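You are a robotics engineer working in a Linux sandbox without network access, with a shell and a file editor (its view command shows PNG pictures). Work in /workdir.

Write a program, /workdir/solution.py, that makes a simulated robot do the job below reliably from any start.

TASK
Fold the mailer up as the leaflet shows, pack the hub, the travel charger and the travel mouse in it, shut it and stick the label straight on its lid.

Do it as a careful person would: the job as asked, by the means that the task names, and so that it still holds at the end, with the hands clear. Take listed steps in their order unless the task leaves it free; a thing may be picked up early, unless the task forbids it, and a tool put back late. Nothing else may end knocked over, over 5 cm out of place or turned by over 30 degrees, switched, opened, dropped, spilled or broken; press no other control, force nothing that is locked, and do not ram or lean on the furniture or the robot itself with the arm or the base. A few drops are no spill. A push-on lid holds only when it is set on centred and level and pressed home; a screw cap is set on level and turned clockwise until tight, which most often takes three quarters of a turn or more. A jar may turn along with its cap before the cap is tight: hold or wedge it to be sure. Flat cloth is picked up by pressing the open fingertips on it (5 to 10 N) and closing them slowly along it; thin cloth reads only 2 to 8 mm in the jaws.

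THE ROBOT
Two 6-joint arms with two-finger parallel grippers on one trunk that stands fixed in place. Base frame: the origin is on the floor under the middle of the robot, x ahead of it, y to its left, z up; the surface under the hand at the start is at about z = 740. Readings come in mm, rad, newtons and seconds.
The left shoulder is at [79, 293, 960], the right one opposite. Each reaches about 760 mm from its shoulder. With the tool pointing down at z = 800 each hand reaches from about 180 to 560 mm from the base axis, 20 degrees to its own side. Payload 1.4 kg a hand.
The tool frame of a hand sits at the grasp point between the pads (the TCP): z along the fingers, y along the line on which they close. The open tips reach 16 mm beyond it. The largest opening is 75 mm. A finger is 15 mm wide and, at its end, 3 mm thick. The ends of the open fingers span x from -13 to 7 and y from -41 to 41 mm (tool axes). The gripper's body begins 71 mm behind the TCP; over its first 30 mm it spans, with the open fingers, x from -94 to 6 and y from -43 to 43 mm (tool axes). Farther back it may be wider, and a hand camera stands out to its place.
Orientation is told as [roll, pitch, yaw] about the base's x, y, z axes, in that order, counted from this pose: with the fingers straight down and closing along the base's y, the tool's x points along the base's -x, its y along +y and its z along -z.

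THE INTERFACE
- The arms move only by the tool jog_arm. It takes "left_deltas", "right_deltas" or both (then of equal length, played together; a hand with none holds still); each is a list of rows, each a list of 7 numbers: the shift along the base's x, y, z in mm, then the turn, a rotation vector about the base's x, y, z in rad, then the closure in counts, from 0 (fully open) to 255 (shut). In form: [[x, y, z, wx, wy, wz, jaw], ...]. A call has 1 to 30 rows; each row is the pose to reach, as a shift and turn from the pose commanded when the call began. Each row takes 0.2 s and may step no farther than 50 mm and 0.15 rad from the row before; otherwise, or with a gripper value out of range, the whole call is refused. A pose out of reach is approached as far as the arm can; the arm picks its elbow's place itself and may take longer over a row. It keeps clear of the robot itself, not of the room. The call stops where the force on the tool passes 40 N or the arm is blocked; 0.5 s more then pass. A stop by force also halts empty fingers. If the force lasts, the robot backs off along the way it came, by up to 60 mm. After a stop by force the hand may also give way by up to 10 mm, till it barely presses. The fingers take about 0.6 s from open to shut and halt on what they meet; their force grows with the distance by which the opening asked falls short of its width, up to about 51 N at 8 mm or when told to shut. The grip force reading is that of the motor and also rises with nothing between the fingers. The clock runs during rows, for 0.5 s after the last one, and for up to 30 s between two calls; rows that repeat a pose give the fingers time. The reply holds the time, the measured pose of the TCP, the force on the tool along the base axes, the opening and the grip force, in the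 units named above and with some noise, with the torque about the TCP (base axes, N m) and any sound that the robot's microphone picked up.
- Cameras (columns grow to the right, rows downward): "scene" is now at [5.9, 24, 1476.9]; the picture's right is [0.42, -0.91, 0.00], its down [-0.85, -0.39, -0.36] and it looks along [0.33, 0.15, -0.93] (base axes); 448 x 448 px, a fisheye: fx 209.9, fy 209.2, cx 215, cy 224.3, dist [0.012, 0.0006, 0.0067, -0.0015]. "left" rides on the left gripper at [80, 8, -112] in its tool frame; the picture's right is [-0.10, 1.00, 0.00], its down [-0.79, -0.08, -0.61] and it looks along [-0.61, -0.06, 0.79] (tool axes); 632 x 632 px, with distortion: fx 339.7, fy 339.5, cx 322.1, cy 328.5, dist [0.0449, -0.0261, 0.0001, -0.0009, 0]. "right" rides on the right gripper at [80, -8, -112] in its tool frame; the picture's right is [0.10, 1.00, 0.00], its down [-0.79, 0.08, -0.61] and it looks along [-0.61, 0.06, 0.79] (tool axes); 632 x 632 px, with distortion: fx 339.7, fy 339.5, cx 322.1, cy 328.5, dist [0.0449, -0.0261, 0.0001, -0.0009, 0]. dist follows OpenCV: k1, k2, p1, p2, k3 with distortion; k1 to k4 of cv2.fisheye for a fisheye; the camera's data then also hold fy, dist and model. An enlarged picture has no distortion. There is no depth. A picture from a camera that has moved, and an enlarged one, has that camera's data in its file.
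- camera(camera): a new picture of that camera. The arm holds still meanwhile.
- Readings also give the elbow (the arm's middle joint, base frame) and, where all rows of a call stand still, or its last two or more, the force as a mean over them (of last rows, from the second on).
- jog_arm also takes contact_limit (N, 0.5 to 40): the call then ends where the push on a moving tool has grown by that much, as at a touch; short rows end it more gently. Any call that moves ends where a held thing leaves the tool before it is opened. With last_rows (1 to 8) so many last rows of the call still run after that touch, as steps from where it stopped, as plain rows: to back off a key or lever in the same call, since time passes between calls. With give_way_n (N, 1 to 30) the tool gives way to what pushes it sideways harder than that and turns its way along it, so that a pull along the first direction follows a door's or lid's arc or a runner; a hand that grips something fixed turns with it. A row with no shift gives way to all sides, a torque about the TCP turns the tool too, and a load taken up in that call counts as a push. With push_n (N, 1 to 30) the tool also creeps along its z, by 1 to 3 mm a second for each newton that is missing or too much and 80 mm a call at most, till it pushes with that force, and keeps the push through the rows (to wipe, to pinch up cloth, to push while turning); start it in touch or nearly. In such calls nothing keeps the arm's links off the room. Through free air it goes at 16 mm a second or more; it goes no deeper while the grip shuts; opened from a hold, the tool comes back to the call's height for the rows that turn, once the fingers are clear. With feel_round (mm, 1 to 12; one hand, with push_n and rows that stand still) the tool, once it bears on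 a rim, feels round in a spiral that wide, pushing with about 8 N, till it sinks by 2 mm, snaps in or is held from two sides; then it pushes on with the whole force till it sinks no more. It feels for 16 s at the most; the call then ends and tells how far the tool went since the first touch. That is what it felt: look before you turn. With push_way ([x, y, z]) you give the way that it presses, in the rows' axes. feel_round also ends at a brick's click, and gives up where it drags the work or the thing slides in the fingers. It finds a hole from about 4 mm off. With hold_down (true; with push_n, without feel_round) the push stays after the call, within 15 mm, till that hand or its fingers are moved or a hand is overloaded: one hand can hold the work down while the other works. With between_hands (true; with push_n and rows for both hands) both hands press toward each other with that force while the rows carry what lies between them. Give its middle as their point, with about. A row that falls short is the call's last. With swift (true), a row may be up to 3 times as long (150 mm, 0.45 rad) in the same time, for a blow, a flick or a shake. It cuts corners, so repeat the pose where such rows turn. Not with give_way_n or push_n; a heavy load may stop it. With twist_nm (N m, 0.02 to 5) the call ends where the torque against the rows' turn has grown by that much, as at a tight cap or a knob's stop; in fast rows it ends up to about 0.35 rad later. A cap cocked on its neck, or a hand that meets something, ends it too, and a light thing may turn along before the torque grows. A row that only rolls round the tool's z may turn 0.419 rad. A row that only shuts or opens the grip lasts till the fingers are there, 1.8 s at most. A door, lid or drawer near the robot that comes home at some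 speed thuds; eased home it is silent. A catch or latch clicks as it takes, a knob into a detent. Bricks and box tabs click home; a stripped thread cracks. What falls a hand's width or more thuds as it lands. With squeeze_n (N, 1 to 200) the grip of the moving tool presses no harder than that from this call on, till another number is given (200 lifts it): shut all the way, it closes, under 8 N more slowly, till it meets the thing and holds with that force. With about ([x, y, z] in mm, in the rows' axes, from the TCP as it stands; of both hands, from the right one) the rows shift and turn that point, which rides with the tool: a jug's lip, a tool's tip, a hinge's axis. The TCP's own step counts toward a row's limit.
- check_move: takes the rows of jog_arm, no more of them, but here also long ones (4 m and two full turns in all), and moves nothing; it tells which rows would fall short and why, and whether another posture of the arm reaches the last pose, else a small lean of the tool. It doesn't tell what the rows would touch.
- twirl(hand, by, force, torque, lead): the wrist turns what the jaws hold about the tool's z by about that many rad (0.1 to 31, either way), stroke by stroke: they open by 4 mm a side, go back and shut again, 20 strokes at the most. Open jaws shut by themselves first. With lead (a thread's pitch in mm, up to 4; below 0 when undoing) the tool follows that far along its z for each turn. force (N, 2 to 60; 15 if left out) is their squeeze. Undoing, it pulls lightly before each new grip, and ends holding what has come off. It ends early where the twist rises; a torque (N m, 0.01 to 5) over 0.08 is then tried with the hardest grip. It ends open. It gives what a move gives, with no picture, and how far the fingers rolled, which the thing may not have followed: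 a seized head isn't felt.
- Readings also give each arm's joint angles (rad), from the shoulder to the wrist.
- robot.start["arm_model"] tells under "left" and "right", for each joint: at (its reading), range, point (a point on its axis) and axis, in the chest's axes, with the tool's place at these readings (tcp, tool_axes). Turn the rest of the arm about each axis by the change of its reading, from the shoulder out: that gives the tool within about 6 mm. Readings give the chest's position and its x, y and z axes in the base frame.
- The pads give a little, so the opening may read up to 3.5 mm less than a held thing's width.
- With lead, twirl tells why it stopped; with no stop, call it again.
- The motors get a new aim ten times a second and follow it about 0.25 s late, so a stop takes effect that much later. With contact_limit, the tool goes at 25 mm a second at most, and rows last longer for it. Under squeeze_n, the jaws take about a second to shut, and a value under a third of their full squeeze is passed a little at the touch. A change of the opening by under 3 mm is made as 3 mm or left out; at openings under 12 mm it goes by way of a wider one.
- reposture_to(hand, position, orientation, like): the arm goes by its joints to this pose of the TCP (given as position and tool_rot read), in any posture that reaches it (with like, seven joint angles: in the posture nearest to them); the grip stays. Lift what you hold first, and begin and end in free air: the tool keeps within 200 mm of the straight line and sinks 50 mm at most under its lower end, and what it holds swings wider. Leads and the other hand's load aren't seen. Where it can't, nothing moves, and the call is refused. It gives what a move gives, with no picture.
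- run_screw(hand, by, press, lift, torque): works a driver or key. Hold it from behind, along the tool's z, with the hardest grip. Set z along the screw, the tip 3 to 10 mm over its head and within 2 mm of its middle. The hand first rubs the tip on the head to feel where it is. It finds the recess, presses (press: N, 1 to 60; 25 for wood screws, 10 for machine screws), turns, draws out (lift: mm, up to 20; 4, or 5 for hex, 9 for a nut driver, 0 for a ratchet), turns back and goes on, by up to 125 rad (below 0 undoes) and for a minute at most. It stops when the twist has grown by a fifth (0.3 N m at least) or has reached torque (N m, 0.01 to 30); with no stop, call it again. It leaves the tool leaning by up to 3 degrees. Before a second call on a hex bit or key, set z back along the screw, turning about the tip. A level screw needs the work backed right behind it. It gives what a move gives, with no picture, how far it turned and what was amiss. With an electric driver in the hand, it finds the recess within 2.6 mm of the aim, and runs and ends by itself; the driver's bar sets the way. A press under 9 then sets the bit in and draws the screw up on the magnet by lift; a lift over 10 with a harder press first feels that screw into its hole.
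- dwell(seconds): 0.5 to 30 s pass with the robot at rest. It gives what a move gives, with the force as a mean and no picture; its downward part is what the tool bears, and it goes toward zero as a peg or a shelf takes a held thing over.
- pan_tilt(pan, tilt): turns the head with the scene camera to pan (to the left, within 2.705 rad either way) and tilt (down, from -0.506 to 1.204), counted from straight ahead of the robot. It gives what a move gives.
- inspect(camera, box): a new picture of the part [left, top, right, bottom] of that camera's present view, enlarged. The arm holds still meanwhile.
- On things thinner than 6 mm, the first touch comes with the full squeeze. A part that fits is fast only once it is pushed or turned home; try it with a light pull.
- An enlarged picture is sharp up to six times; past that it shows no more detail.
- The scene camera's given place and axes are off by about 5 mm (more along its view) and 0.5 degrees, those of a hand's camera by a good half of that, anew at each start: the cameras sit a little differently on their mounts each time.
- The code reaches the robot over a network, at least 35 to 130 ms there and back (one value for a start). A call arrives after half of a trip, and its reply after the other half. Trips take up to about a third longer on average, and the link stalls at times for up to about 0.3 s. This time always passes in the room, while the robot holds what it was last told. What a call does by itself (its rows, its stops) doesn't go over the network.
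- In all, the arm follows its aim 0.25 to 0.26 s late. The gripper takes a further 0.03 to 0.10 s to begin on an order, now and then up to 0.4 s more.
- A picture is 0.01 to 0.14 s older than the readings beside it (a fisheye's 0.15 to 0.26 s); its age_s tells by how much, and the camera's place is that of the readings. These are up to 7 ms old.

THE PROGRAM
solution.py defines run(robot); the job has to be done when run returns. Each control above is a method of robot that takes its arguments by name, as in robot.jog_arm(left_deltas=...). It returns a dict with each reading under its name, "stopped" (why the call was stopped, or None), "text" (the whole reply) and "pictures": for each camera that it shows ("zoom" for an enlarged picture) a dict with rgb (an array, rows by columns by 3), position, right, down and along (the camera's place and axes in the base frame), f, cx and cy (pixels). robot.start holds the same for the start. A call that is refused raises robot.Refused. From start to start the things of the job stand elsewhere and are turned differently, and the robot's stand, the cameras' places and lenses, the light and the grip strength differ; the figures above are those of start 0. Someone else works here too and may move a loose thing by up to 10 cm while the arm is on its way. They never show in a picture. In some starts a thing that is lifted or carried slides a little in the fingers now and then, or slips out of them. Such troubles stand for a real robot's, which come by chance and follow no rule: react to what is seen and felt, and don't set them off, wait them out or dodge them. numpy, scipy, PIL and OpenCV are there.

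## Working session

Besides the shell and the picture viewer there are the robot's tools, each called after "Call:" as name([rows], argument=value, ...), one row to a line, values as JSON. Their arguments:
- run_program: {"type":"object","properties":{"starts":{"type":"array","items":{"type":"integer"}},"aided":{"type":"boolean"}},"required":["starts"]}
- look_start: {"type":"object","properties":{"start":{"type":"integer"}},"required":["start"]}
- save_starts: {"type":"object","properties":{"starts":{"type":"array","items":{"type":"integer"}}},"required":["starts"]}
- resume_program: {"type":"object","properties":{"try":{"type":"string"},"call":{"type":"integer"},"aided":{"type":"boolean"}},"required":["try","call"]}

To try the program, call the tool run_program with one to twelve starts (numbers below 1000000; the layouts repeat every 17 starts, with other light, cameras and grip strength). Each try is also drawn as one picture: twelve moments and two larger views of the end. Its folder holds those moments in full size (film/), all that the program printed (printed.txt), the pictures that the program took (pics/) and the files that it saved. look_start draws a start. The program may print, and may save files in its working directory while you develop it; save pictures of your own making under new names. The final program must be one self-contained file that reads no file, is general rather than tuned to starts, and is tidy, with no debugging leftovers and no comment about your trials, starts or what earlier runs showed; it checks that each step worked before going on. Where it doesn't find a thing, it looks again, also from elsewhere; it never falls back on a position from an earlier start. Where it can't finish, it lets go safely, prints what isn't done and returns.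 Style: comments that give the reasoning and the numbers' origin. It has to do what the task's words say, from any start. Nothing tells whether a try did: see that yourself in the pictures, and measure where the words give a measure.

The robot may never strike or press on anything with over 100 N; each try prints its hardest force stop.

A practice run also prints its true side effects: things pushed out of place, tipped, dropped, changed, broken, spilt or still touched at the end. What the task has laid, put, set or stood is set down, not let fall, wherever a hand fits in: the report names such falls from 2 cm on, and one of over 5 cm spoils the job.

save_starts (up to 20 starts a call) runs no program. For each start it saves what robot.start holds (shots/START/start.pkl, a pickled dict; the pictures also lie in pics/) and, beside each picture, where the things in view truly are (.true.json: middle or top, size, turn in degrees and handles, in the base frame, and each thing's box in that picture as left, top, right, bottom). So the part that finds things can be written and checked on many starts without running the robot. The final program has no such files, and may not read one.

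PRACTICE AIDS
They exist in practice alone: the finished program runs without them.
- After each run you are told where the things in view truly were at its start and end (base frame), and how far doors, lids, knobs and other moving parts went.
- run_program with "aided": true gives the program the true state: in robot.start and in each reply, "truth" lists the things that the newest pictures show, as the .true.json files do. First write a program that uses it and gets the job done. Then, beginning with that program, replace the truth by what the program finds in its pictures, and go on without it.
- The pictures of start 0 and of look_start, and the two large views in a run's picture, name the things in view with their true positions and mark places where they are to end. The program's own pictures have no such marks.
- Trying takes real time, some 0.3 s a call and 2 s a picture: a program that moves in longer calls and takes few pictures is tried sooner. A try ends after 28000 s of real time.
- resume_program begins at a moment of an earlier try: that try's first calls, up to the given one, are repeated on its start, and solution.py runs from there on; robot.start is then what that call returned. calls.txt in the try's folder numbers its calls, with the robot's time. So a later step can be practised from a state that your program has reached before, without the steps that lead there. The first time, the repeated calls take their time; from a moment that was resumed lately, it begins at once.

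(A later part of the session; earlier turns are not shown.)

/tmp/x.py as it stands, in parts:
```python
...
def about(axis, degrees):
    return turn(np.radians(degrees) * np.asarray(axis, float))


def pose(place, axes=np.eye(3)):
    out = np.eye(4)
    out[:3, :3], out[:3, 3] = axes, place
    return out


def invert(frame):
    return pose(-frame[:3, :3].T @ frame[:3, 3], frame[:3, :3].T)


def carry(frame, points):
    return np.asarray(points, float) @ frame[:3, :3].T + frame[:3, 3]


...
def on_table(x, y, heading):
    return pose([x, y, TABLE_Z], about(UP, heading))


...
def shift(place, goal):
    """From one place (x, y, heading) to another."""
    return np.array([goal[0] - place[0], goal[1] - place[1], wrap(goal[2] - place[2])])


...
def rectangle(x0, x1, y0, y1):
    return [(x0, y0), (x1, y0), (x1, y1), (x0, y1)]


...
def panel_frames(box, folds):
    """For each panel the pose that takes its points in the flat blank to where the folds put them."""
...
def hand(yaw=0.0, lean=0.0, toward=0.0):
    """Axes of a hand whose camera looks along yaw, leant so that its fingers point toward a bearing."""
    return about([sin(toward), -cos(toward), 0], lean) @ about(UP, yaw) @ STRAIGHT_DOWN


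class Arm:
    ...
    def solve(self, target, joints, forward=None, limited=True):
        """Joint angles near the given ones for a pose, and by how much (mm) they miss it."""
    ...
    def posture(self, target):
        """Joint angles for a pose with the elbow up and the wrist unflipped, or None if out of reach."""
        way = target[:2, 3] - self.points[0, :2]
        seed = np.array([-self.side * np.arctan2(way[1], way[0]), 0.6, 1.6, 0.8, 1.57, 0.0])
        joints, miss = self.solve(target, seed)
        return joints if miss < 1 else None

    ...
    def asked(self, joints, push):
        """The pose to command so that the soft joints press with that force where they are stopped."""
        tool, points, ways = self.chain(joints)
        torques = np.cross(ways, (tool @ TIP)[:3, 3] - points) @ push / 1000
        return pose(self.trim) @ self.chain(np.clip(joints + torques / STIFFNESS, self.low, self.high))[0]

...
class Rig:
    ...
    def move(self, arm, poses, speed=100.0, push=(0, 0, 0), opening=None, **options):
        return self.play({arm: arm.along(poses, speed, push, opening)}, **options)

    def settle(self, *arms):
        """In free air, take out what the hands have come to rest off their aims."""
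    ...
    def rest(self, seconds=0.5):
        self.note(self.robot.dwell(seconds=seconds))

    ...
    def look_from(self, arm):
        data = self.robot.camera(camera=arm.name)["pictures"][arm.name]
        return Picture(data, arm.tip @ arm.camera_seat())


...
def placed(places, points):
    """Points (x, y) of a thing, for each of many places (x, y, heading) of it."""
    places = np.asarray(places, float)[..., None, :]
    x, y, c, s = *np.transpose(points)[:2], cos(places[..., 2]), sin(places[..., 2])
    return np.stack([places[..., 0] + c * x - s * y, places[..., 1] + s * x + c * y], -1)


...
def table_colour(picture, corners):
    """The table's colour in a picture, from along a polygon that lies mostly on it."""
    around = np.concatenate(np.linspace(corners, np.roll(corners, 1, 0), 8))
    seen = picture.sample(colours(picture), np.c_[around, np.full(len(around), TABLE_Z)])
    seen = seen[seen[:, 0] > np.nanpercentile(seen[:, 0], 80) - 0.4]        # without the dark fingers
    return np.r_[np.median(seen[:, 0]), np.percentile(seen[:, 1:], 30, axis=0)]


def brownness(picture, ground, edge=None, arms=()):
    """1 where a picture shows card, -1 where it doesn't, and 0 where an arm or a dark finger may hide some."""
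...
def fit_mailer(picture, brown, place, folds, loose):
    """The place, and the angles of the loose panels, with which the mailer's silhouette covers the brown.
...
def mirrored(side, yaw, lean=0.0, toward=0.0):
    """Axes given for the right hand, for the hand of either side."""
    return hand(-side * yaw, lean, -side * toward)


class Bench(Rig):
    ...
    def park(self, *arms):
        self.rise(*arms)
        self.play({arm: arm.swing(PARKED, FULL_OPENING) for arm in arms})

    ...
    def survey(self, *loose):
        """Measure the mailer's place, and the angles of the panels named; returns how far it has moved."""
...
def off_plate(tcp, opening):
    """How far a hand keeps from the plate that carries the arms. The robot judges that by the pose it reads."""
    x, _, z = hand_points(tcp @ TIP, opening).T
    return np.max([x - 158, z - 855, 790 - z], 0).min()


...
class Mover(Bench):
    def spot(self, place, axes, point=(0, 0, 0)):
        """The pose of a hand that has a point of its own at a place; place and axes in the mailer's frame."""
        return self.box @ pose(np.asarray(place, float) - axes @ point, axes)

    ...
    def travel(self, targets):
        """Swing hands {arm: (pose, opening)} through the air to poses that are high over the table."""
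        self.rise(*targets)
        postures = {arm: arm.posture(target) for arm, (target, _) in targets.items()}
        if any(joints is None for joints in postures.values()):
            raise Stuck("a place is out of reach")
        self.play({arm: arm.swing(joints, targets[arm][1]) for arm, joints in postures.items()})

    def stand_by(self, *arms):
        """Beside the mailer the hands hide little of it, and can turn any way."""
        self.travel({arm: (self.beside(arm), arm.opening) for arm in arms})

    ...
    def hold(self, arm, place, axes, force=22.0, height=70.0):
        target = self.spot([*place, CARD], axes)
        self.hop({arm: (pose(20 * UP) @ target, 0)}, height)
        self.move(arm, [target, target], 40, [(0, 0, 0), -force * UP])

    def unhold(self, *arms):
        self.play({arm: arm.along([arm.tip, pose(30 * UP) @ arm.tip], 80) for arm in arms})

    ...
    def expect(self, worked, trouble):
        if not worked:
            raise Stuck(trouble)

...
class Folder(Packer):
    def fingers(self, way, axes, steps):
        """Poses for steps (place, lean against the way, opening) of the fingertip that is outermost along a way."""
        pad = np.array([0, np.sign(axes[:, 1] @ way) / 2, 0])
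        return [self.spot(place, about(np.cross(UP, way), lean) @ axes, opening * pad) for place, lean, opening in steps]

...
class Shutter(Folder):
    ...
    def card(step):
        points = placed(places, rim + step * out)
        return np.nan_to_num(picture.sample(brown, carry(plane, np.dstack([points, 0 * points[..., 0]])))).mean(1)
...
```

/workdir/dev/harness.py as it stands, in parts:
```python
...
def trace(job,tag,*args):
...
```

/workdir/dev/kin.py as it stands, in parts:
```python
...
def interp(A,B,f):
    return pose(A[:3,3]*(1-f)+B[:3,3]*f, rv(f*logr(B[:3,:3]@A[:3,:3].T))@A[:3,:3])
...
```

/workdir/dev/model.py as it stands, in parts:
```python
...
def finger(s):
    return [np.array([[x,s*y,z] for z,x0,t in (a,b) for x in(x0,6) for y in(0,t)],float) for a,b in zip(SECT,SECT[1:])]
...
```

```bash
cd /workdir && cat > src/f_fold.py <<'EOF'
# ---------------------------------------------------------------- the tray
# A crease takes about 2 N at a panel's edge. Held bent for some seconds, it springs back to 0.6 of
# that bend; so each wall and flap is bent to about 140 degrees in order to stand by itself.
# Places are in the mailer's frame and follow from its measures. The hands' yaws and leans are those
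# at which their bodies and cameras clear the panels, the table and each other.

FORWARD = PANELS["front"][2]        # from the lid toward the front wall
WORK_Y = 40.0                       # where a hand works on the front wall: near the holder's line, or the blank turns


def folded(panel, point, folds, flat="floor"):
    """Where the folds put a point of the flat blank while one panel stays on the table."""
    frames = panel_frames(np.eye(4), folds)
    return carry(invert(frames[flat]) @ frames[panel], point)


def hook(edge, way, tilt, depth, lean, opening):
    """The step that puts the outer fingertip a depth past the edge of a panel which stands at a tilt."""
    slant = min(lean, 90 - tilt)        # the pad bears on the edge, or the tip on the face
    return edge - depth * (way * sin(slant) + UP * cos(slant)), lean, opening


def across(way, tilt, force):
    """A force square to a tilted panel, folding it further."""
    return force * (UP * cos(tilt) - way * sin(tilt))


def rolled(side):
    """The folds of a finished side wall."""
    return {("outer", side): 90, ("rim", side): 80, ("inner", side): 100,
            ("front ear", side): 90, ("back ear", side): 90}


def under_tuck(side, back, lid, inboard=20.0):
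    """The step that has a hand's shut fingers under the tuck flap, from its side."""
    # While the flap is low it rides on the fingers' slanting edge, well above their ends.
    below = np.interp(back + lid, [0, 60, 90, 110], [25, 17, 8, 3])
    return (folded("tuck", [242, side * (TUCK_Y - inboard), -below], {"back": back, "lid": lid}),
            mirrored(side, np.interp(back, [50, 110], [-10, 60]), np.interp(back, [80, 140], [50, 30]),
                     np.interp(back, [20, 70], [68, 90])))


class Folder(Packer):
    """Steps 1 to 5 of the leaflet. One hand works while the other holds the mailer."""

    def lead(self, arm, way, axes, steps, speed=70.0, push=(0, 0, 0)):
        """Lead the fingertip that is outermost along a way through steps (place, lean against the way, opening)."""
        pad = np.array([0, np.sign(axes[:, 1] @ way) / 2, 0])
        poses = [self.spot(place, about(np.cross(UP, way), lean) @ axes, gap * pad) for place, lean, gap in steps]
        return self.move(arm, poses, speed, self.in_room(push), [step[2] for step in steps])

    def stroke(self, arm, steps, speed=100.0, push=(0, 0, 0)):
        """Lead the shut fingers' ends through steps (place, axes)."""
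        return self.move(arm, [self.spot(*step) for step in steps], speed, self.in_room(push), 0)

    def has_card(self, arm):
        return 1.2 < arm.gap < 4.5      # the pads give, so card reads 2.1 to 2.7

    def let_go(self, arm, opening=30, away=(0, 0, 55)):
        """Stop pushing, open the jaws, draw the hand away and bring it beside the mailer."""
        here = arm.tip
        self.move(arm, [here] * 3 + [pose(self.in_room(away)) @ here], 120, opening=[arm.opening] + [opening] * 3)
        self.move(arm, [self.beside(arm)], 200)

    # ------------------------------------------------------------ front and back walls

    def lever(self, arm):
        """How far beyond the table's edge the robot's plate lets a fingertip press on the blank, and that pose."""
        # Over an edge that lies right under the plate, the hand reaches in flatter.
        lean, toward = (np.interp(self.edge, [160, 195], ends) for ends in ((48, 38), (168, 145)))
        axes = mirrored(arm.side, 85, lean, toward)
        joints = arm.posture(pose([self.edge + 20, self.place[1], TABLE_Z], axes))
        for beyond in range(30, 3, -1):
            target = pose([self.edge - beyond, self.place[1] + arm.side * 60, TABLE_Z + CARD], axes)
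            joints = arm.solve(target, arm.goal if joints is None else joints)[0]
            if off_plate(arm.asked(joints, np.zeros(3)), 0) > 3:
                break
        return beyond, target

    def prise(self, side):
        """No finger gets under flat card. So tip the blank over the table's edge, put one under its
        raised end, and bend the back crease with that."""
        arm, holder, outward = self.arms[side], self.arms[-side], np.interp(self.place[0], [250, 330], [5, 17])
        axes = mirrored(side, -outward, 52, 90 - outward)

        def under(back, lid=0.0, inboard=25.0):
            # The jaws stay open: on the lower finger's pad the card doesn't slide off sideways.
            place = folded("tuck", [234, side * (TUCK_Y - inboard), -22], {"back": back, "lid": lid})
            return self.spot(place, axes, (0, side * FULL_OPENING / 2, 0))
        # A tilt of one in four is enough; at one in two the blank slides. A short lever is pressed
        # harder, and the blank then comes to rest against the underside of the hand.
        beyond, lever = self.lever(holder)
        lever = pose(-beyond / 4 * UP) @ lever
        self.stand_by(holder, arm)
        self.hop({holder: (pose([40, 0, 28]) @ lever, 0)}, 45)
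        self.move(holder, [pose([5, 0, 6 + beyond / 4]) @ lever], 60)
        self.move(holder, [lever] * 2, 30, [(0, 0, 0), -np.interp(beyond, [8, 25], [18, 1.5]) * UP])
        trace(self, "tipped", holder)
        self.move(arm, [pose(80 * UP) @ under(15, 0, -45), under(15, 0, -20), under(15)], 150, opening=FULL_OPENING)
        trace(self, "under", arm)
        self.move(holder, [lever, pose([10, 0, 15]) @ lever, pose([45, 0, 45]) @ lever], 50)
        toward = np.interp(self.edge, [150, 250], [125, 95])
        self.hold(holder, (22, -side * 40), mirrored(-side, 90, 30, toward), 14, 45)
        self.move(arm, [under(30, 3), under(44, 8)], 120)
        self.rest(2)
        trace(self, "prised", arm)
        self.folds = {"floor": 0, "back": 18, "lid": 6}
        self.survey("back")
        bent, self.folds = self.folds["back"] > 14, {"floor": 4, "back": 14}
        self.move(arm, [under(28, 2), under(12), under(12, 0, -40)], 120)
        self.unhold(holder)
        self.expect(bent, "the back crease didn't bend")

    def crease_front(self, arm):
        """With the back wall held down the floor stands off the table, and a finger gets under the front wall."""
        axes, down = mirrored(arm.side, 90), hand(0, 22, 0)[:, 2]

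        def at(reach, back, front, depth=0.0):
            return folded("front", [-FLOOR_X - reach, arm.side * WORK_Y, depth], {"back": back, "front": front}, "back")
        steps = [(at(WALL + 8, 0, 0) + 70 * UP, 10, 70), (at(WALL + 7, 0, 0) + 5 * UP, 22, 70)]
        self.lead(arm, FORWARD, axes, steps, 120)
        trace(self, "under", arm)
        # Floor and wall rise as one, till they are steep enough for the hand to grip the wall.
        steps = [(at(WALL - max(0, 6 - back / 7), back, 0) + depth * down, 22, opening)
                 for back, depth, opening in [(6, 12, 60), (20, 15, 50), (35, 16, 40), (50, 18, 30), (66, 19, 20)]]
        self.lead(arm, FORWARD, axes, steps, 90)
        self.lead(arm, FORWARD, axes, [(at(38, 66, 0, CARD / 2), 24, 0)] * 3)
        trace(self, "gripped", arm)
        self.expect(self.has_card(arm), "the front wall isn't in the jaws")
        # The wall stays steep in the jaws while the floor goes back down, so the crease between them bends.
        steps = [(at(38, back, tilt - back, CARD / 2), 90 - tilt, 0)
                 for back, tilt in [(50, 72), (33, 82), (16, 95), (0, 110)]]
        self.lead(arm, FORWARD, axes, steps, 70, np.outer([1, 2, 3, 4], -UP))
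        self.folds = {**self.folds, "front": 80}
        # The wrist turns no farther, so the outer finger alone pushes on.
        steps = [(at(reach, 0, front), lean, opening) for reach, front, lean, opening in [
            (39, 110, -20, 10), (41, 112, -18, 24), (43, 122, -12, 24), (43, 132, -10, 24), (43, 142, -10, 24)]]
        self.lead(arm, FORWARD, axes, steps, 40, [(3, 0, -3), (5, 0, -2.5), (5, 0, -3), (4.5, 0, -4), (4.5, 0, -8)])
        # It must rest at 85 degrees or more, or its ears keep the side walls from latching. Beyond 136 degrees
        # they bear on the flat side walls, which takes this much force, counted from where the finger truly is.
        for push in [(6, 0, -14), (8, 0, -21), (8, 0, -24)]:
            self.move(arm, [pose(-self.lag(arm) * UP) @ arm.aim], 40, self.in_room(push))
            trace(self, "over", arm)
        self.rest(9)
        self.lead(arm, FORWARD, axes, [(at(42, 5, 110), 5, 40), (at(35, 10, 60), 18, 75)])
        trace(self, "free", arm)

    def hold_side(self, arm):
        """Hold the blank down by the end of a side wall, out of the way of the back wall's ear."""
        self.hold(arm, (10, arm.side * 195), mirrored(arm.side, 60, 38, 90), height=30)

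    def raise_lid(self, arm):
        """Bend the back crease further by lifting the floor, then put the floor down: the lid now hangs in the air."""
        holder, axes, y = self.arms[-arm.side], mirrored(arm.side, 90), arm.side * WORK_Y

        def floor(back, depth, lean):
            return hook(folded("floor", [-FLOOR_X, y, 0], {"back": back}, "back"), FORWARD, back, depth, lean, 75)

        def wall(back, front, depth=CARD / 2):
            return folded("front", [-FLOOR_X - 35, y, depth], {"back": back, "front": front}, "back")
        steps = [((-72, y, 90), 10, 75), ((-72, y, 50), 18, 75), ((-68.5, y, 4), 20, 75)]
        self.lead(arm, FORWARD, axes, steps, 110)
        angles = (10, 25, 40, 55, 68)
        self.lead(arm, FORWARD, axes, [floor(back, 14, 20) for back in angles], 100,
                  [across(FORWARD, back, 1.5) for back in angles])
        self.rest(4)
        trace(self, "cranked", arm)
        self.lead(arm, FORWARD, axes, [floor(30, 10, 15), (wall(30, 75, -25), -12, 60)], 100)
        self.lead(arm, FORWARD, axes, [(wall(30, 74), -14, 0)] * 3)
        trace(self, "gripped", arm)
        self.expect(self.has_card(arm), "the front wall isn't in the jaws")
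        aside = self.spot([60, holder.side * 190, 90], mirrored(holder.side, 60, 25, 90))
        self.move(holder, [holder.tip, pose(25 * UP) @ holder.tip, aside], 150)
        self.lead(arm, FORWARD, axes, [(wall(15, 80), -5, 0), (wall(0, 85), 5, 0)], 40, [(0, 0, 0), -3 * UP])
        self.folds = {"front": 85, "back": 22}
        self.hold_side(holder)
        self.lead(arm, FORWARD, axes, [(wall(0, 85, -15), 5, 30), (wall(0, 85, -15) + 60 * UP, 5, 30)], 120)
        trace(self, "lid up", arm)

    def crease_back(self, arm):
        """Sweep the lid's end up and over. The back crease has the longest lever, so it is the one that gives."""
        def steps(*angles):
            return [under_tuck(arm.side, *pair) for pair in angles]
        beside, axes = under_tuck(arm.side, 14, 0, -22)
        self.stroke(arm, [((0, arm.side * 150, 150), mirrored(arm.side, 20, 30, 70)),
                          (beside + [-10, arm.side * 25, 80], axes), (beside, axes), *steps((14, 0))], 170)
        self.stroke(arm, steps((30, 3), (45, 8), (60, 12), (75, 15), (90, 16)), 150)
        self.stroke(arm, steps((107, 17), (124, 18), (139, 18)), 130, across(-FORWARD, 140, 1.2))
        self.rest(8)
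        trace(self, "back over", arm)
        self.stroke(arm, steps((120, 14), (100, 9), (80, 3), (68, 0), (68, 0, -50)), 170)

    def raise_walls(self, side):
        """Step 2 of the leaflet, or what is left of it, with the hand of one side at work."""
        arm, holder = self.arms[side], self.arms[-side]
        self.stand_by(holder, arm)
        if "floor" in self.folds or not self.folds:     # the blank still rests on its lid
            self.hold(holder, (95, -side * 42), mirrored(-side, 60, 48, 110), height=50)
            if "front" not in self.folds:
                self.crease_front(arm)
            self.raise_lid(arm)
        else:
            self.hold_side(holder)
        self.crease_back(arm)
        self.unhold(holder)
        self.stand_by(arm, holder)
        self.folds = {"front": 85, "back": 82, "lid": 6}
        self.survey("lid")
        self.expect(self.folds["lid"] > -15, "the back wall doesn't stand")

    # ------------------------------------------------------------ holding the mailer by a wall

    def take_along(self, arm, grip, goal):
        """Slide the mailer to a place by the wall that a hand grips, and press it on the table there."""
        for last in (False, False, True):
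            self.move(arm, [grip], 80, -10 * UP)        # the table's friction then holds against 5 N
            self.survey("lid")
            start, held, way = self.place, invert(self.box) @ grip, shift(self.place, goal)
            if last or np.all(abs(way) < [6, 6, 3]):
                break
            self.place = start + way
            if way[1] * arm.side < -10:                 # the other hand makes room for the wing that comes toward it
                self.stand_by(self.arms[-arm.side])
            self.move(arm, [on_table(*(start + share * way)) @ held for share in np.linspace(0, 1, 5)], 80)
            grip = arm.aim
        self.expect(np.linalg.norm(self.lag(arm)[:2]) < 11, "something holds the mailer back")

    def back_grip(self, side, angle):
        return self.spot(folded("back", [FLOOR_X + 41, side * 78, CARD / 2], {"back": angle}),
                         about([0, 1, 0], 90 - angle) @ mirrored(side, -90, 46, 90))

    def grip_back(self, arm, goal):
        """Take the back wall from the hand's own end, past its ear and the lid's wing, and bring it to a place."""
        target = self.back_grip(arm.side, 81)
        near = pose(self.in_room([5, 0, 0])) @ target
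        beside = pose(self.in_room([0, arm.side * 100, 20])) @ near
        self.move(arm, [pose(40 * UP) @ beside, beside, near], 170, opening=66)
        self.settle(arm)
        self.move(arm, [target] * 4, 80, opening=[36, 0, 0, 0])
        self.expect(self.has_card(arm), "the back wall isn't in the jaws")
        self.take_along(arm, self.back_grip(arm.side, 87), goal)
        trace(self, "back gripped", arm)

    def grip_front(self, arm, goal):
        """Take the front wall from above, near the hand's own end, and bring it to a place."""
        target = self.spot([-FLOOR_X, arm.side * 60, 43], mirrored(arm.side, 90, 52, 90))
        self.hop({arm: (pose(35 * UP) @ target, 36)}, 90)
        self.move(arm, [target] * 4, 80, opening=[36, 0, 0, 0])
        self.expect(self.has_card(arm), "the front wall isn't in the jaws")
        self.take_along(arm, target, goal)
        trace(self, "front gripped", arm)

    # ------------------------------------------------------------ ears and side walls

    def fold_ear(self, arm, wall):
        """Step 3 of the leaflet: sweep an ear into the tray with the shut fingers."""
        side, sign = arm.side, PANELS[wall][2][0]
        ear, axes = (wall + " ear", side), mirrored(side, -70, 33, 60)

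        def step(angle, reach=40.0):
            return folded(ear, [sign * (FLOOR_X + 20), side * (EAR_Y + reach), -4], {wall: 86, ear: angle}), axes
        first = step(-35, 45)[0]        # bending the wall has pushed its ears backward
        outside = first + [0, side * 35, 0]
        self.stroke(arm, [(outside + 70 * UP, axes), (outside + 5 * UP, axes), (first, axes)], 170)
        angles = np.array([0, 30, 60, 90, 115, 142])
        pushes = 1.8 * np.c_[-sign * cos(angles), -side * sin(angles), 0 * angles]
        self.stroke(arm, [step(angle) for angle in angles], 70, pushes)
        self.rest(6)
        trace(self, "ear over", arm)
        through = np.linalg.norm(self.lag(arm)) < 12        # the crease alone holds the finger back by 7 mm at most
        self.stroke(arm, [step(100), step(55), (step(55)[0] + [0, side * 30, 70], axes)], 150)
        self.expect(through, f"a {wall} ear doesn't fold in")

    def right_front(self, arm):
        """Folding an ear leaves the front wall leaning out: push it upright again."""
        side, axes = arm.side, mirrored(arm.side, 0, 25, 60)
        steps = [((-88, side * 70, 100), axes), ((-88, side * 70, 45), axes), ((-59, side * 70, 45), axes)]
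        self.stroke(arm, steps[:1], 150)
        self.stroke(arm, steps[1:], 70, [(0, 0, 0), (2, 0, 0)])
        self.rest(3)
        trace(self, "righted", arm)
        self.stroke(arm, steps[1::-1], 100)

    def raise_side(self, arm, lifted):
        """Step 4: the holder goes to a lifted pose, so that the shut fingers get under the side wall, and raise it."""
        side, holder = arm.side, self.arms[-arm.side]
        out, held, axes = PANELS["outer", side][2], holder.aim, hand(0, 20)

        def at(y, z):
            return (-12, side * y, z), -44, 0

        def behind(outer):
            give = min(outer / 3, 10)   # of each of the two creases nearer to the finger
            folds = {("outer", side): outer, ("rim", side): give, ("inner", side): give}
            end = folded(("inner", side), [-12, side * SIDE_END, 0], folds)
            return hook(end, out, outer + 2 * give, 18, 30, 0)[0] + 2 * out, -44, 0
        self.lead(arm, -out, axes, [at(246, 100), at(246, 20)], 170)
        self.move(holder, [pose(lifted[:3, 3], about(self.box[:3, 0], side * 5) @ lifted[:3, :3])], 60)
        trace(self, "lifted")
        self.lead(arm, -out, axes, [at(240, 5), at(212, 6), behind(20)], 80)
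        self.move(holder, [held, held], 60, [(0, 0, 0), -10 * UP])
        self.lead(arm, -out, axes, [behind(outer) for outer in (35, 50, 65, 80)], 100)
        trace(self, "raised")

    def lies_flat(self, side):
        return self.folds.get(("outer", side), 0) < 40

    def roll_side(self, arm):
        """Step 5: roll the inner leaf over the ears with the upper finger, while the lower one backs the outer wall."""
        side, axes = arm.side, hand(0, 25)
        out = PANELS["outer", side][2]

        def face(tilt):
            folds = {("outer", side): 90, ("rim", side): tilt / 2 - 45, ("inner", side): tilt / 2 - 45}
            return folded(("inner", side), [-8, side * 207, -1], folds)
        # For each tilt of the leaf, the lean and the opening that keep the lower finger on the outer wall.
        steps = [(120, 44, 40), (140, 43, 60), (160, 40, 60), (185, 30, 56), (210, 14, 48), (228, 0, 40),
                 (238, -12, 38)]
        if not self.lies_flat(side):    # a wall that has sprung open again is met from the outside
            steps = steps[2:]
            self.lead(arm, -out, axes, [(face(160) + 45 * out + height * UP, -40, 60) for height in (50, 0)], 150)
        # This is how it stands if it is let go before it has latched.
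        self.folds = {**self.folds, **rolled(side), ("outer", side): 70, ("rim", side): 60, ("inner", side): 60}
        self.lead(arm, -out, axes, [(face(tilt), -lean, opening) for tilt, lean, opening in steps], 80,
                  [across(out, tilt, 2.5) * [1, tilt < 180, 1] for tilt, _, _ in steps])
        trace(self, "roll", arm)

    def latch_side(self, arm):
        """Squeeze the double wall shut and press it down, ever harder, till both its tabs click into the floor."""
        side, axes = arm.side, hand(0, 25)
        out = PANELS["outer", side][2]

        def squeeze(y, z, lean, tight):
            # The inner fingertip is at y and z. The outer pad is that much within the wall's outer upper edge.
            return (-8, side * y, z), lean, (FLOOR_Y + CARD / 2 - y) * cos(lean) + (WALL + 1 - z) * sin(lean) - tight
        # The hand leans so that its inner tip is ahead at the leaf's foot, where the tabs are.
        heard = self.lead(arm, -out, axes, [squeeze(75, 25, 24, 0)], 70)
        heard += self.lead(arm, -out, axes, [squeeze(85, 31, 22, 1), squeeze(93, 34, 18, 1)], 25)
        for tight, force in ((4, 7), (6, 10), (9, 14)):
            heard += self.lead(arm, -out, axes, [squeeze(96, 34, 18, tight)] * 3, 25)
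            trace(self, "squeezed", arm)
            heard += self.lead(arm, -out, axes, [squeeze(96, 28, 35, tight)] * 2, 40, -force * UP)
            trace(self, "down", arm)
            if heard.count("click") >= 2:
                break
            heard += self.lead(arm, -out, axes, [squeeze(93, 28, 35, -3)] * 2 + [squeeze(93, 34, 18, -2)], 60)
        self.lead(arm, -out, axes, [squeeze(84, 31, 30, -8)] * 2 + [((-8, side * 80, 70), 10, 45)], 100)
        trace(self, "pressed", arm)
        self.expect(heard.count("click") >= 2, "the side wall's tabs didn't click")
        self.let_go(arm, 45)

    def first_side(self, side, goal):
        """The lid's weight still pulls the back wall over, so it is that wall which the other hand holds upright."""
        arm, holder = self.arms[side], self.arms[-side]
        self.grip_back(holder, goal)
        if self.lies_flat(side):
            self.fold_ear(arm, "front")
            self.fold_ear(arm, "back")
            self.right_front(arm)
            self.raise_side(arm, pose(self.in_room([0, -side * 9, 18])) @ self.back_grip(-side, 72))
        else:
            self.right_front(arm)
        self.roll_side(arm)
        self.latch_side(arm)
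        self.let_go(holder, 60, (5, -side * 100, 40))
        self.folds = {**self.folds, "front": 88, "back": 87, **rolled(side)}
        self.survey("lid")

    def second_side(self, side, goal):
        """The first side keeps both walls upright now. The holder leaves before the wrists would meet."""
        arm, holder = self.arms[side], self.arms[-side]
        self.grip_front(holder, goal)
        if self.lies_flat(side):
            self.fold_ear(arm, "front")
            self.fold_ear(arm, "back")
            self.raise_side(arm, pose(14 * UP) @ holder.aim)
        self.roll_side(arm)
        self.let_go(holder)
        self.latch_side(arm)
        self.folds = {**self.folds, "front": 90, "back": 89, **rolled(side)}
        self.survey("lid")
EOF
cat > src/g_shut.py <<'EOF'
# ---------------------------------------------------------------- the lid

TUCK_REST = 64.0                    # the tuck flap is left this springy: pressing on the front wall, it holds the lid


def on_lid(panel, point, lid=0.0, fold=0.0):
    """Where a point of the lid, or of a flap folded on it, is when the tray stands."""
    return folded(panel, point, {panel: fold, "back": 90, "lid": lid})


def square_to(tilt, force):
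    """A force on the outer face of a panel that leans forward from upright by a tilt."""
    return -force * np.array([cos(tilt), 0, sin(tilt)])


class Shutter(Folder):
    """Steps 6 and 7 of the leaflet."""

    def crease_tuck(self, arm):
        """Turn the tuck flap forward in the jaws. The wrist gives only 82 degrees, so the lid is tilted back too."""
        side, lid = arm.side, self.folds.get("lid", 6) - 2

        def grip(tilt, lid, short=0.0):
            return self.spot(on_lid("tuck", [243 + short, side * 58, CARD / 2], lid, tilt - lid),
                             about([0, 1, 0], -tilt) @ mirrored(side, 90, 14, 90))
        self.move(arm, [grip(lid, lid, 55), grip(lid, lid)], 170, opening=60)
        self.move(arm, [grip(lid, lid)] * 4, 80, opening=[30, 0, 0, 0])
        trace(self, "gripped", arm)
        self.expect(self.has_card(arm), "the tuck flap isn't in the jaws")
        self.move(arm, [grip(*angles) for angles in [(30, 0), (55, -8), (72, -20), (82, -35)]], 130)
        self.rest(5)
        trace(self, "tuck", arm)
        self.move(arm, [grip(66, -18), *[grip(60, -5)] * 3, grip(60, -5, 45)], 170, opening=[0, 0, 30, 30, 30])
        self.folds = {**self.folds, "tuck": TUCK_REST, "lid": -8}
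        trace(self, "free")

    def fold_wing(self, arm):
        """Turn a wing in the jaws, which spares the limp lid any push; then bend it far over with the outer finger."""
        side, lid = arm.side, self.folds.get("lid", 6) - 2

        def grip(angle, reach=26.0, opening=0.0, short=0.0):
            # The lid gives way backward by a degree for each 14 that the wing turns.
            turned, tilt = -10 if opening else 90 - angle, lid - angle / 14
            return self.spot(on_lid(("wing", side), [178, side * (WING_Y + reach), CARD / 2], tilt, angle),
                             about([0, 1, 0], -tilt) @ mirrored(side, turned, 49, turned),
                             (0, side * opening / 2, short))
        if self.folds.get(("wing", side), 0) < 35:
            self.move(arm, [grip(0, short=60), grip(0)], 170, opening=60)
            self.settle(arm)
            self.move(arm, [grip(0)] * 4, 80, opening=[30, 0, 0, 0])
            trace(self, "gripped", arm)
            self.expect(self.has_card(arm), "the wing isn't in the jaws")
            self.move(arm, [grip(angle) for angle in (25, 50, 75, 100)], 170)
            self.folds = {**self.folds, ("wing", side): 55}
            # The finger gets clear of the wing first; else it sticks where it gripped, with too short a lever.
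            self.move(arm, [grip(85, 26, 26), grip(50, 30, 26)], 70, opening=26)
        else:
            self.move(arm, [grip(50, 37, 26, 60)], 170, opening=26)
        angles = np.array([50, 75, 100, 115, 130, 148])
        pushes = np.c_[-cos(angles), -side * sin(angles), 0 * angles] * np.c_[np.interp(angles, [50, 100], [0, 2.8])]
        self.move(arm, [grip(angle, 37, 26) for angle in angles], 60, self.in_room(pushes), 26)
        self.rest(8)
        trace(self, "wing", arm)
        self.move(arm, [grip(110, 37, 26), grip(70, 37, 26), grip(70, 37, 26, 45)], 150)
        self.folds = {**self.folds, ("wing", side): 85}
        trace(self, "free")

    def fold_flaps(self, goal):
        """Fold what isn't yet bent far enough: a wing under 85 degrees would come down on the side wall's rim."""
        for side in SIDES * 2:
            arm, holder = self.arms[side], self.arms[-side]
            wing, tuck = self.folds.get(("wing", side), 0) < 85, side == RIGHT and self.folds.get("tuck", 0) < 35
            if wing or tuck:
                self.grip_front(holder, goal)
                if wing:
                    self.fold_wing(arm)
                if tuck:
                    self.crease_tuck(arm)
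                self.let_go(arm, 30, (0, side * 35, 5))
                self.let_go(holder)
                self.survey("lid", "tuck", ("wing", side))

    def tuck_in(self):
        """Lower the lid with one finger on it and one on the tuck flap, while the other hand backs the box."""
        arm, backer = self.arms[RIGHT], self.arms[LEFT]
        axes, behind, ajar = hand(90, 16, 90), mirrored(LEFT, 0, 58, 98), self.folds["lid"] - 2
        way_in = [((85, 190, 90), behind), ((85, 20, 35), behind), ((66, -5, 25), behind)]

        def astride(lid, tuck, above=0.0):
            # With the tips 31 mm down each side of the square corner, the jaws are open by 43.
            return on_lid("tuck", [254.5, 0, 0], lid, tuck) + above * UP, max(lid - 40, 3) + above / 3, 43

        def lower(*angles):
            # The flap takes 1 N for each 9 degrees past its rest. A free lid holds the hand back by 5 mm at most.
            pushes = [square_to(lid + tuck, (tuck - TUCK_REST) / 9) + square_to(lid, 1.8) for lid, tuck in angles]
            self.lead(arm, FORWARD, axes, [astride(*pair) for pair in angles], 60, pushes)
            trace(self, "led", arm, backer)
            return self.lag(arm) @ FORWARD < 9
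        self.stroke(backer, way_in, 170)
        steps = [((-20, -140, 220), 12, 43), astride(ajar, TUCK_REST, 28), astride(ajar, TUCK_REST, 12)]
        self.lead(arm, FORWARD, axes, steps, 170)
        self.settle(arm, backer)
        trace(self, "above")
        # By 48 degrees the wings have passed the rims.
        passed = lower((ajar + 3, 80), *((lid, 88) for lid in (5, 20, 35) if lid > ajar + 8), (48, 92))
        if passed:
            self.move(backer, [backer.aim], push=self.in_room(2.5 * FORWARD))
            # The flap's edge passes inside the front wall only while the flap is bent beyond 104 degrees.
            lower((54, 102), (57, 113), (63, 113), (72, 108))
            # The hand rolls about its front fingertip, so that the other one presses the lid home.
            for x, z, lean, push in [(-54, 64, 20, (1.5, 0, -6)), (-60, 64, 8, (0, 0, -7)), (-64, 63, -5, (0, 0, -12))]:
                self.lead(arm, FORWARD, axes, [((x, 0, z), lean, 43)], 50, push)
                trace(self, "rolled", arm, backer)
            self.rest(9)
            trace(self, "home", *self.arms.values())
            self.folds = {**self.folds, "tuck": 90, "lid": 90}
        else:
            steps = [astride(25, 85), astride(ajar + 10, TUCK_REST, 12), astride(ajar + 5, TUCK_REST, 28)]
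            self.lead(arm, FORWARD, axes, steps, 100)
            self.folds = {**self.folds, ("wing", LEFT): 80, ("wing", RIGHT): 80}
        self.move(backer, [backer.tip, *(self.spot(*step) for step in way_in[1::-1])], 150)
        self.unhold(arm)
        self.let_go(arm, 43)
        self.stand_by(backer)
        trace(self, "free")
        self.expect(passed, "a wing catches on a side wall")

    def shut(self, goal):
        if self.folds["lid"] < 45:
            self.fold_flaps(goal)
        self.tuck_in()
        self.survey()
        # From the head a half open lid has the same outline as a shut one, so a hand looks from the side.
        arm = self.arms[LEFT]
        self.park(self.arms[RIGHT])
        self.travel({arm: (self.spot((0, 200, 130), mirrored(LEFT, 90, 25, 90)), FULL_OPENING)})
        picture, brown = self.view_box(arm)
        self.folds = fit_mailer(picture, brown, self.place, self.folds, ["lid"])[1]
        trace(self, "shut", picture, self.folds["lid"])
        self.expect(self.folds["lid"] > 82, "the lid doesn't stay shut")

    def view_box(self, arm):
        """A picture from a hand that has come to rest, and where it shows card."""
        self.rest()
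        picture = self.look_from(arm)
        return picture, brownness(picture, table_colour(picture, placed(self.place, rectangle(-90, 90, -200, 150))))
EOF
grep -h "\] led" runs/098*/log.txt runs/090*/log.txt | awk 'NR%2==1' | sed -E 's/.*r off \[ *([-0-9.]+).*l off.*/\1/' | tr '\n' ' '; echo; grep -h "survey.* back:" runs/098*/log.txt | grep -v floor | sed -E 's/.*(back:[0-9]+).*(B[=~][0-9]+).*/\1 \2/' | tr '\n' ';'
```

```text
-0.5 -0.1 -1.5 0.8 -1.2 -0.1 -2.4 -0.2 -0.1 0.4 0.6 0.6 0.5 -1. -0.1 0.4 -0.5 
back:21 B=37;back:22 B=37;back:38 B=37;back:18 B=37;back:29 B=37;back:18 B=36;back:38 B=38;back:44 B=38;back:40 B=37;back:21 B=37;
```

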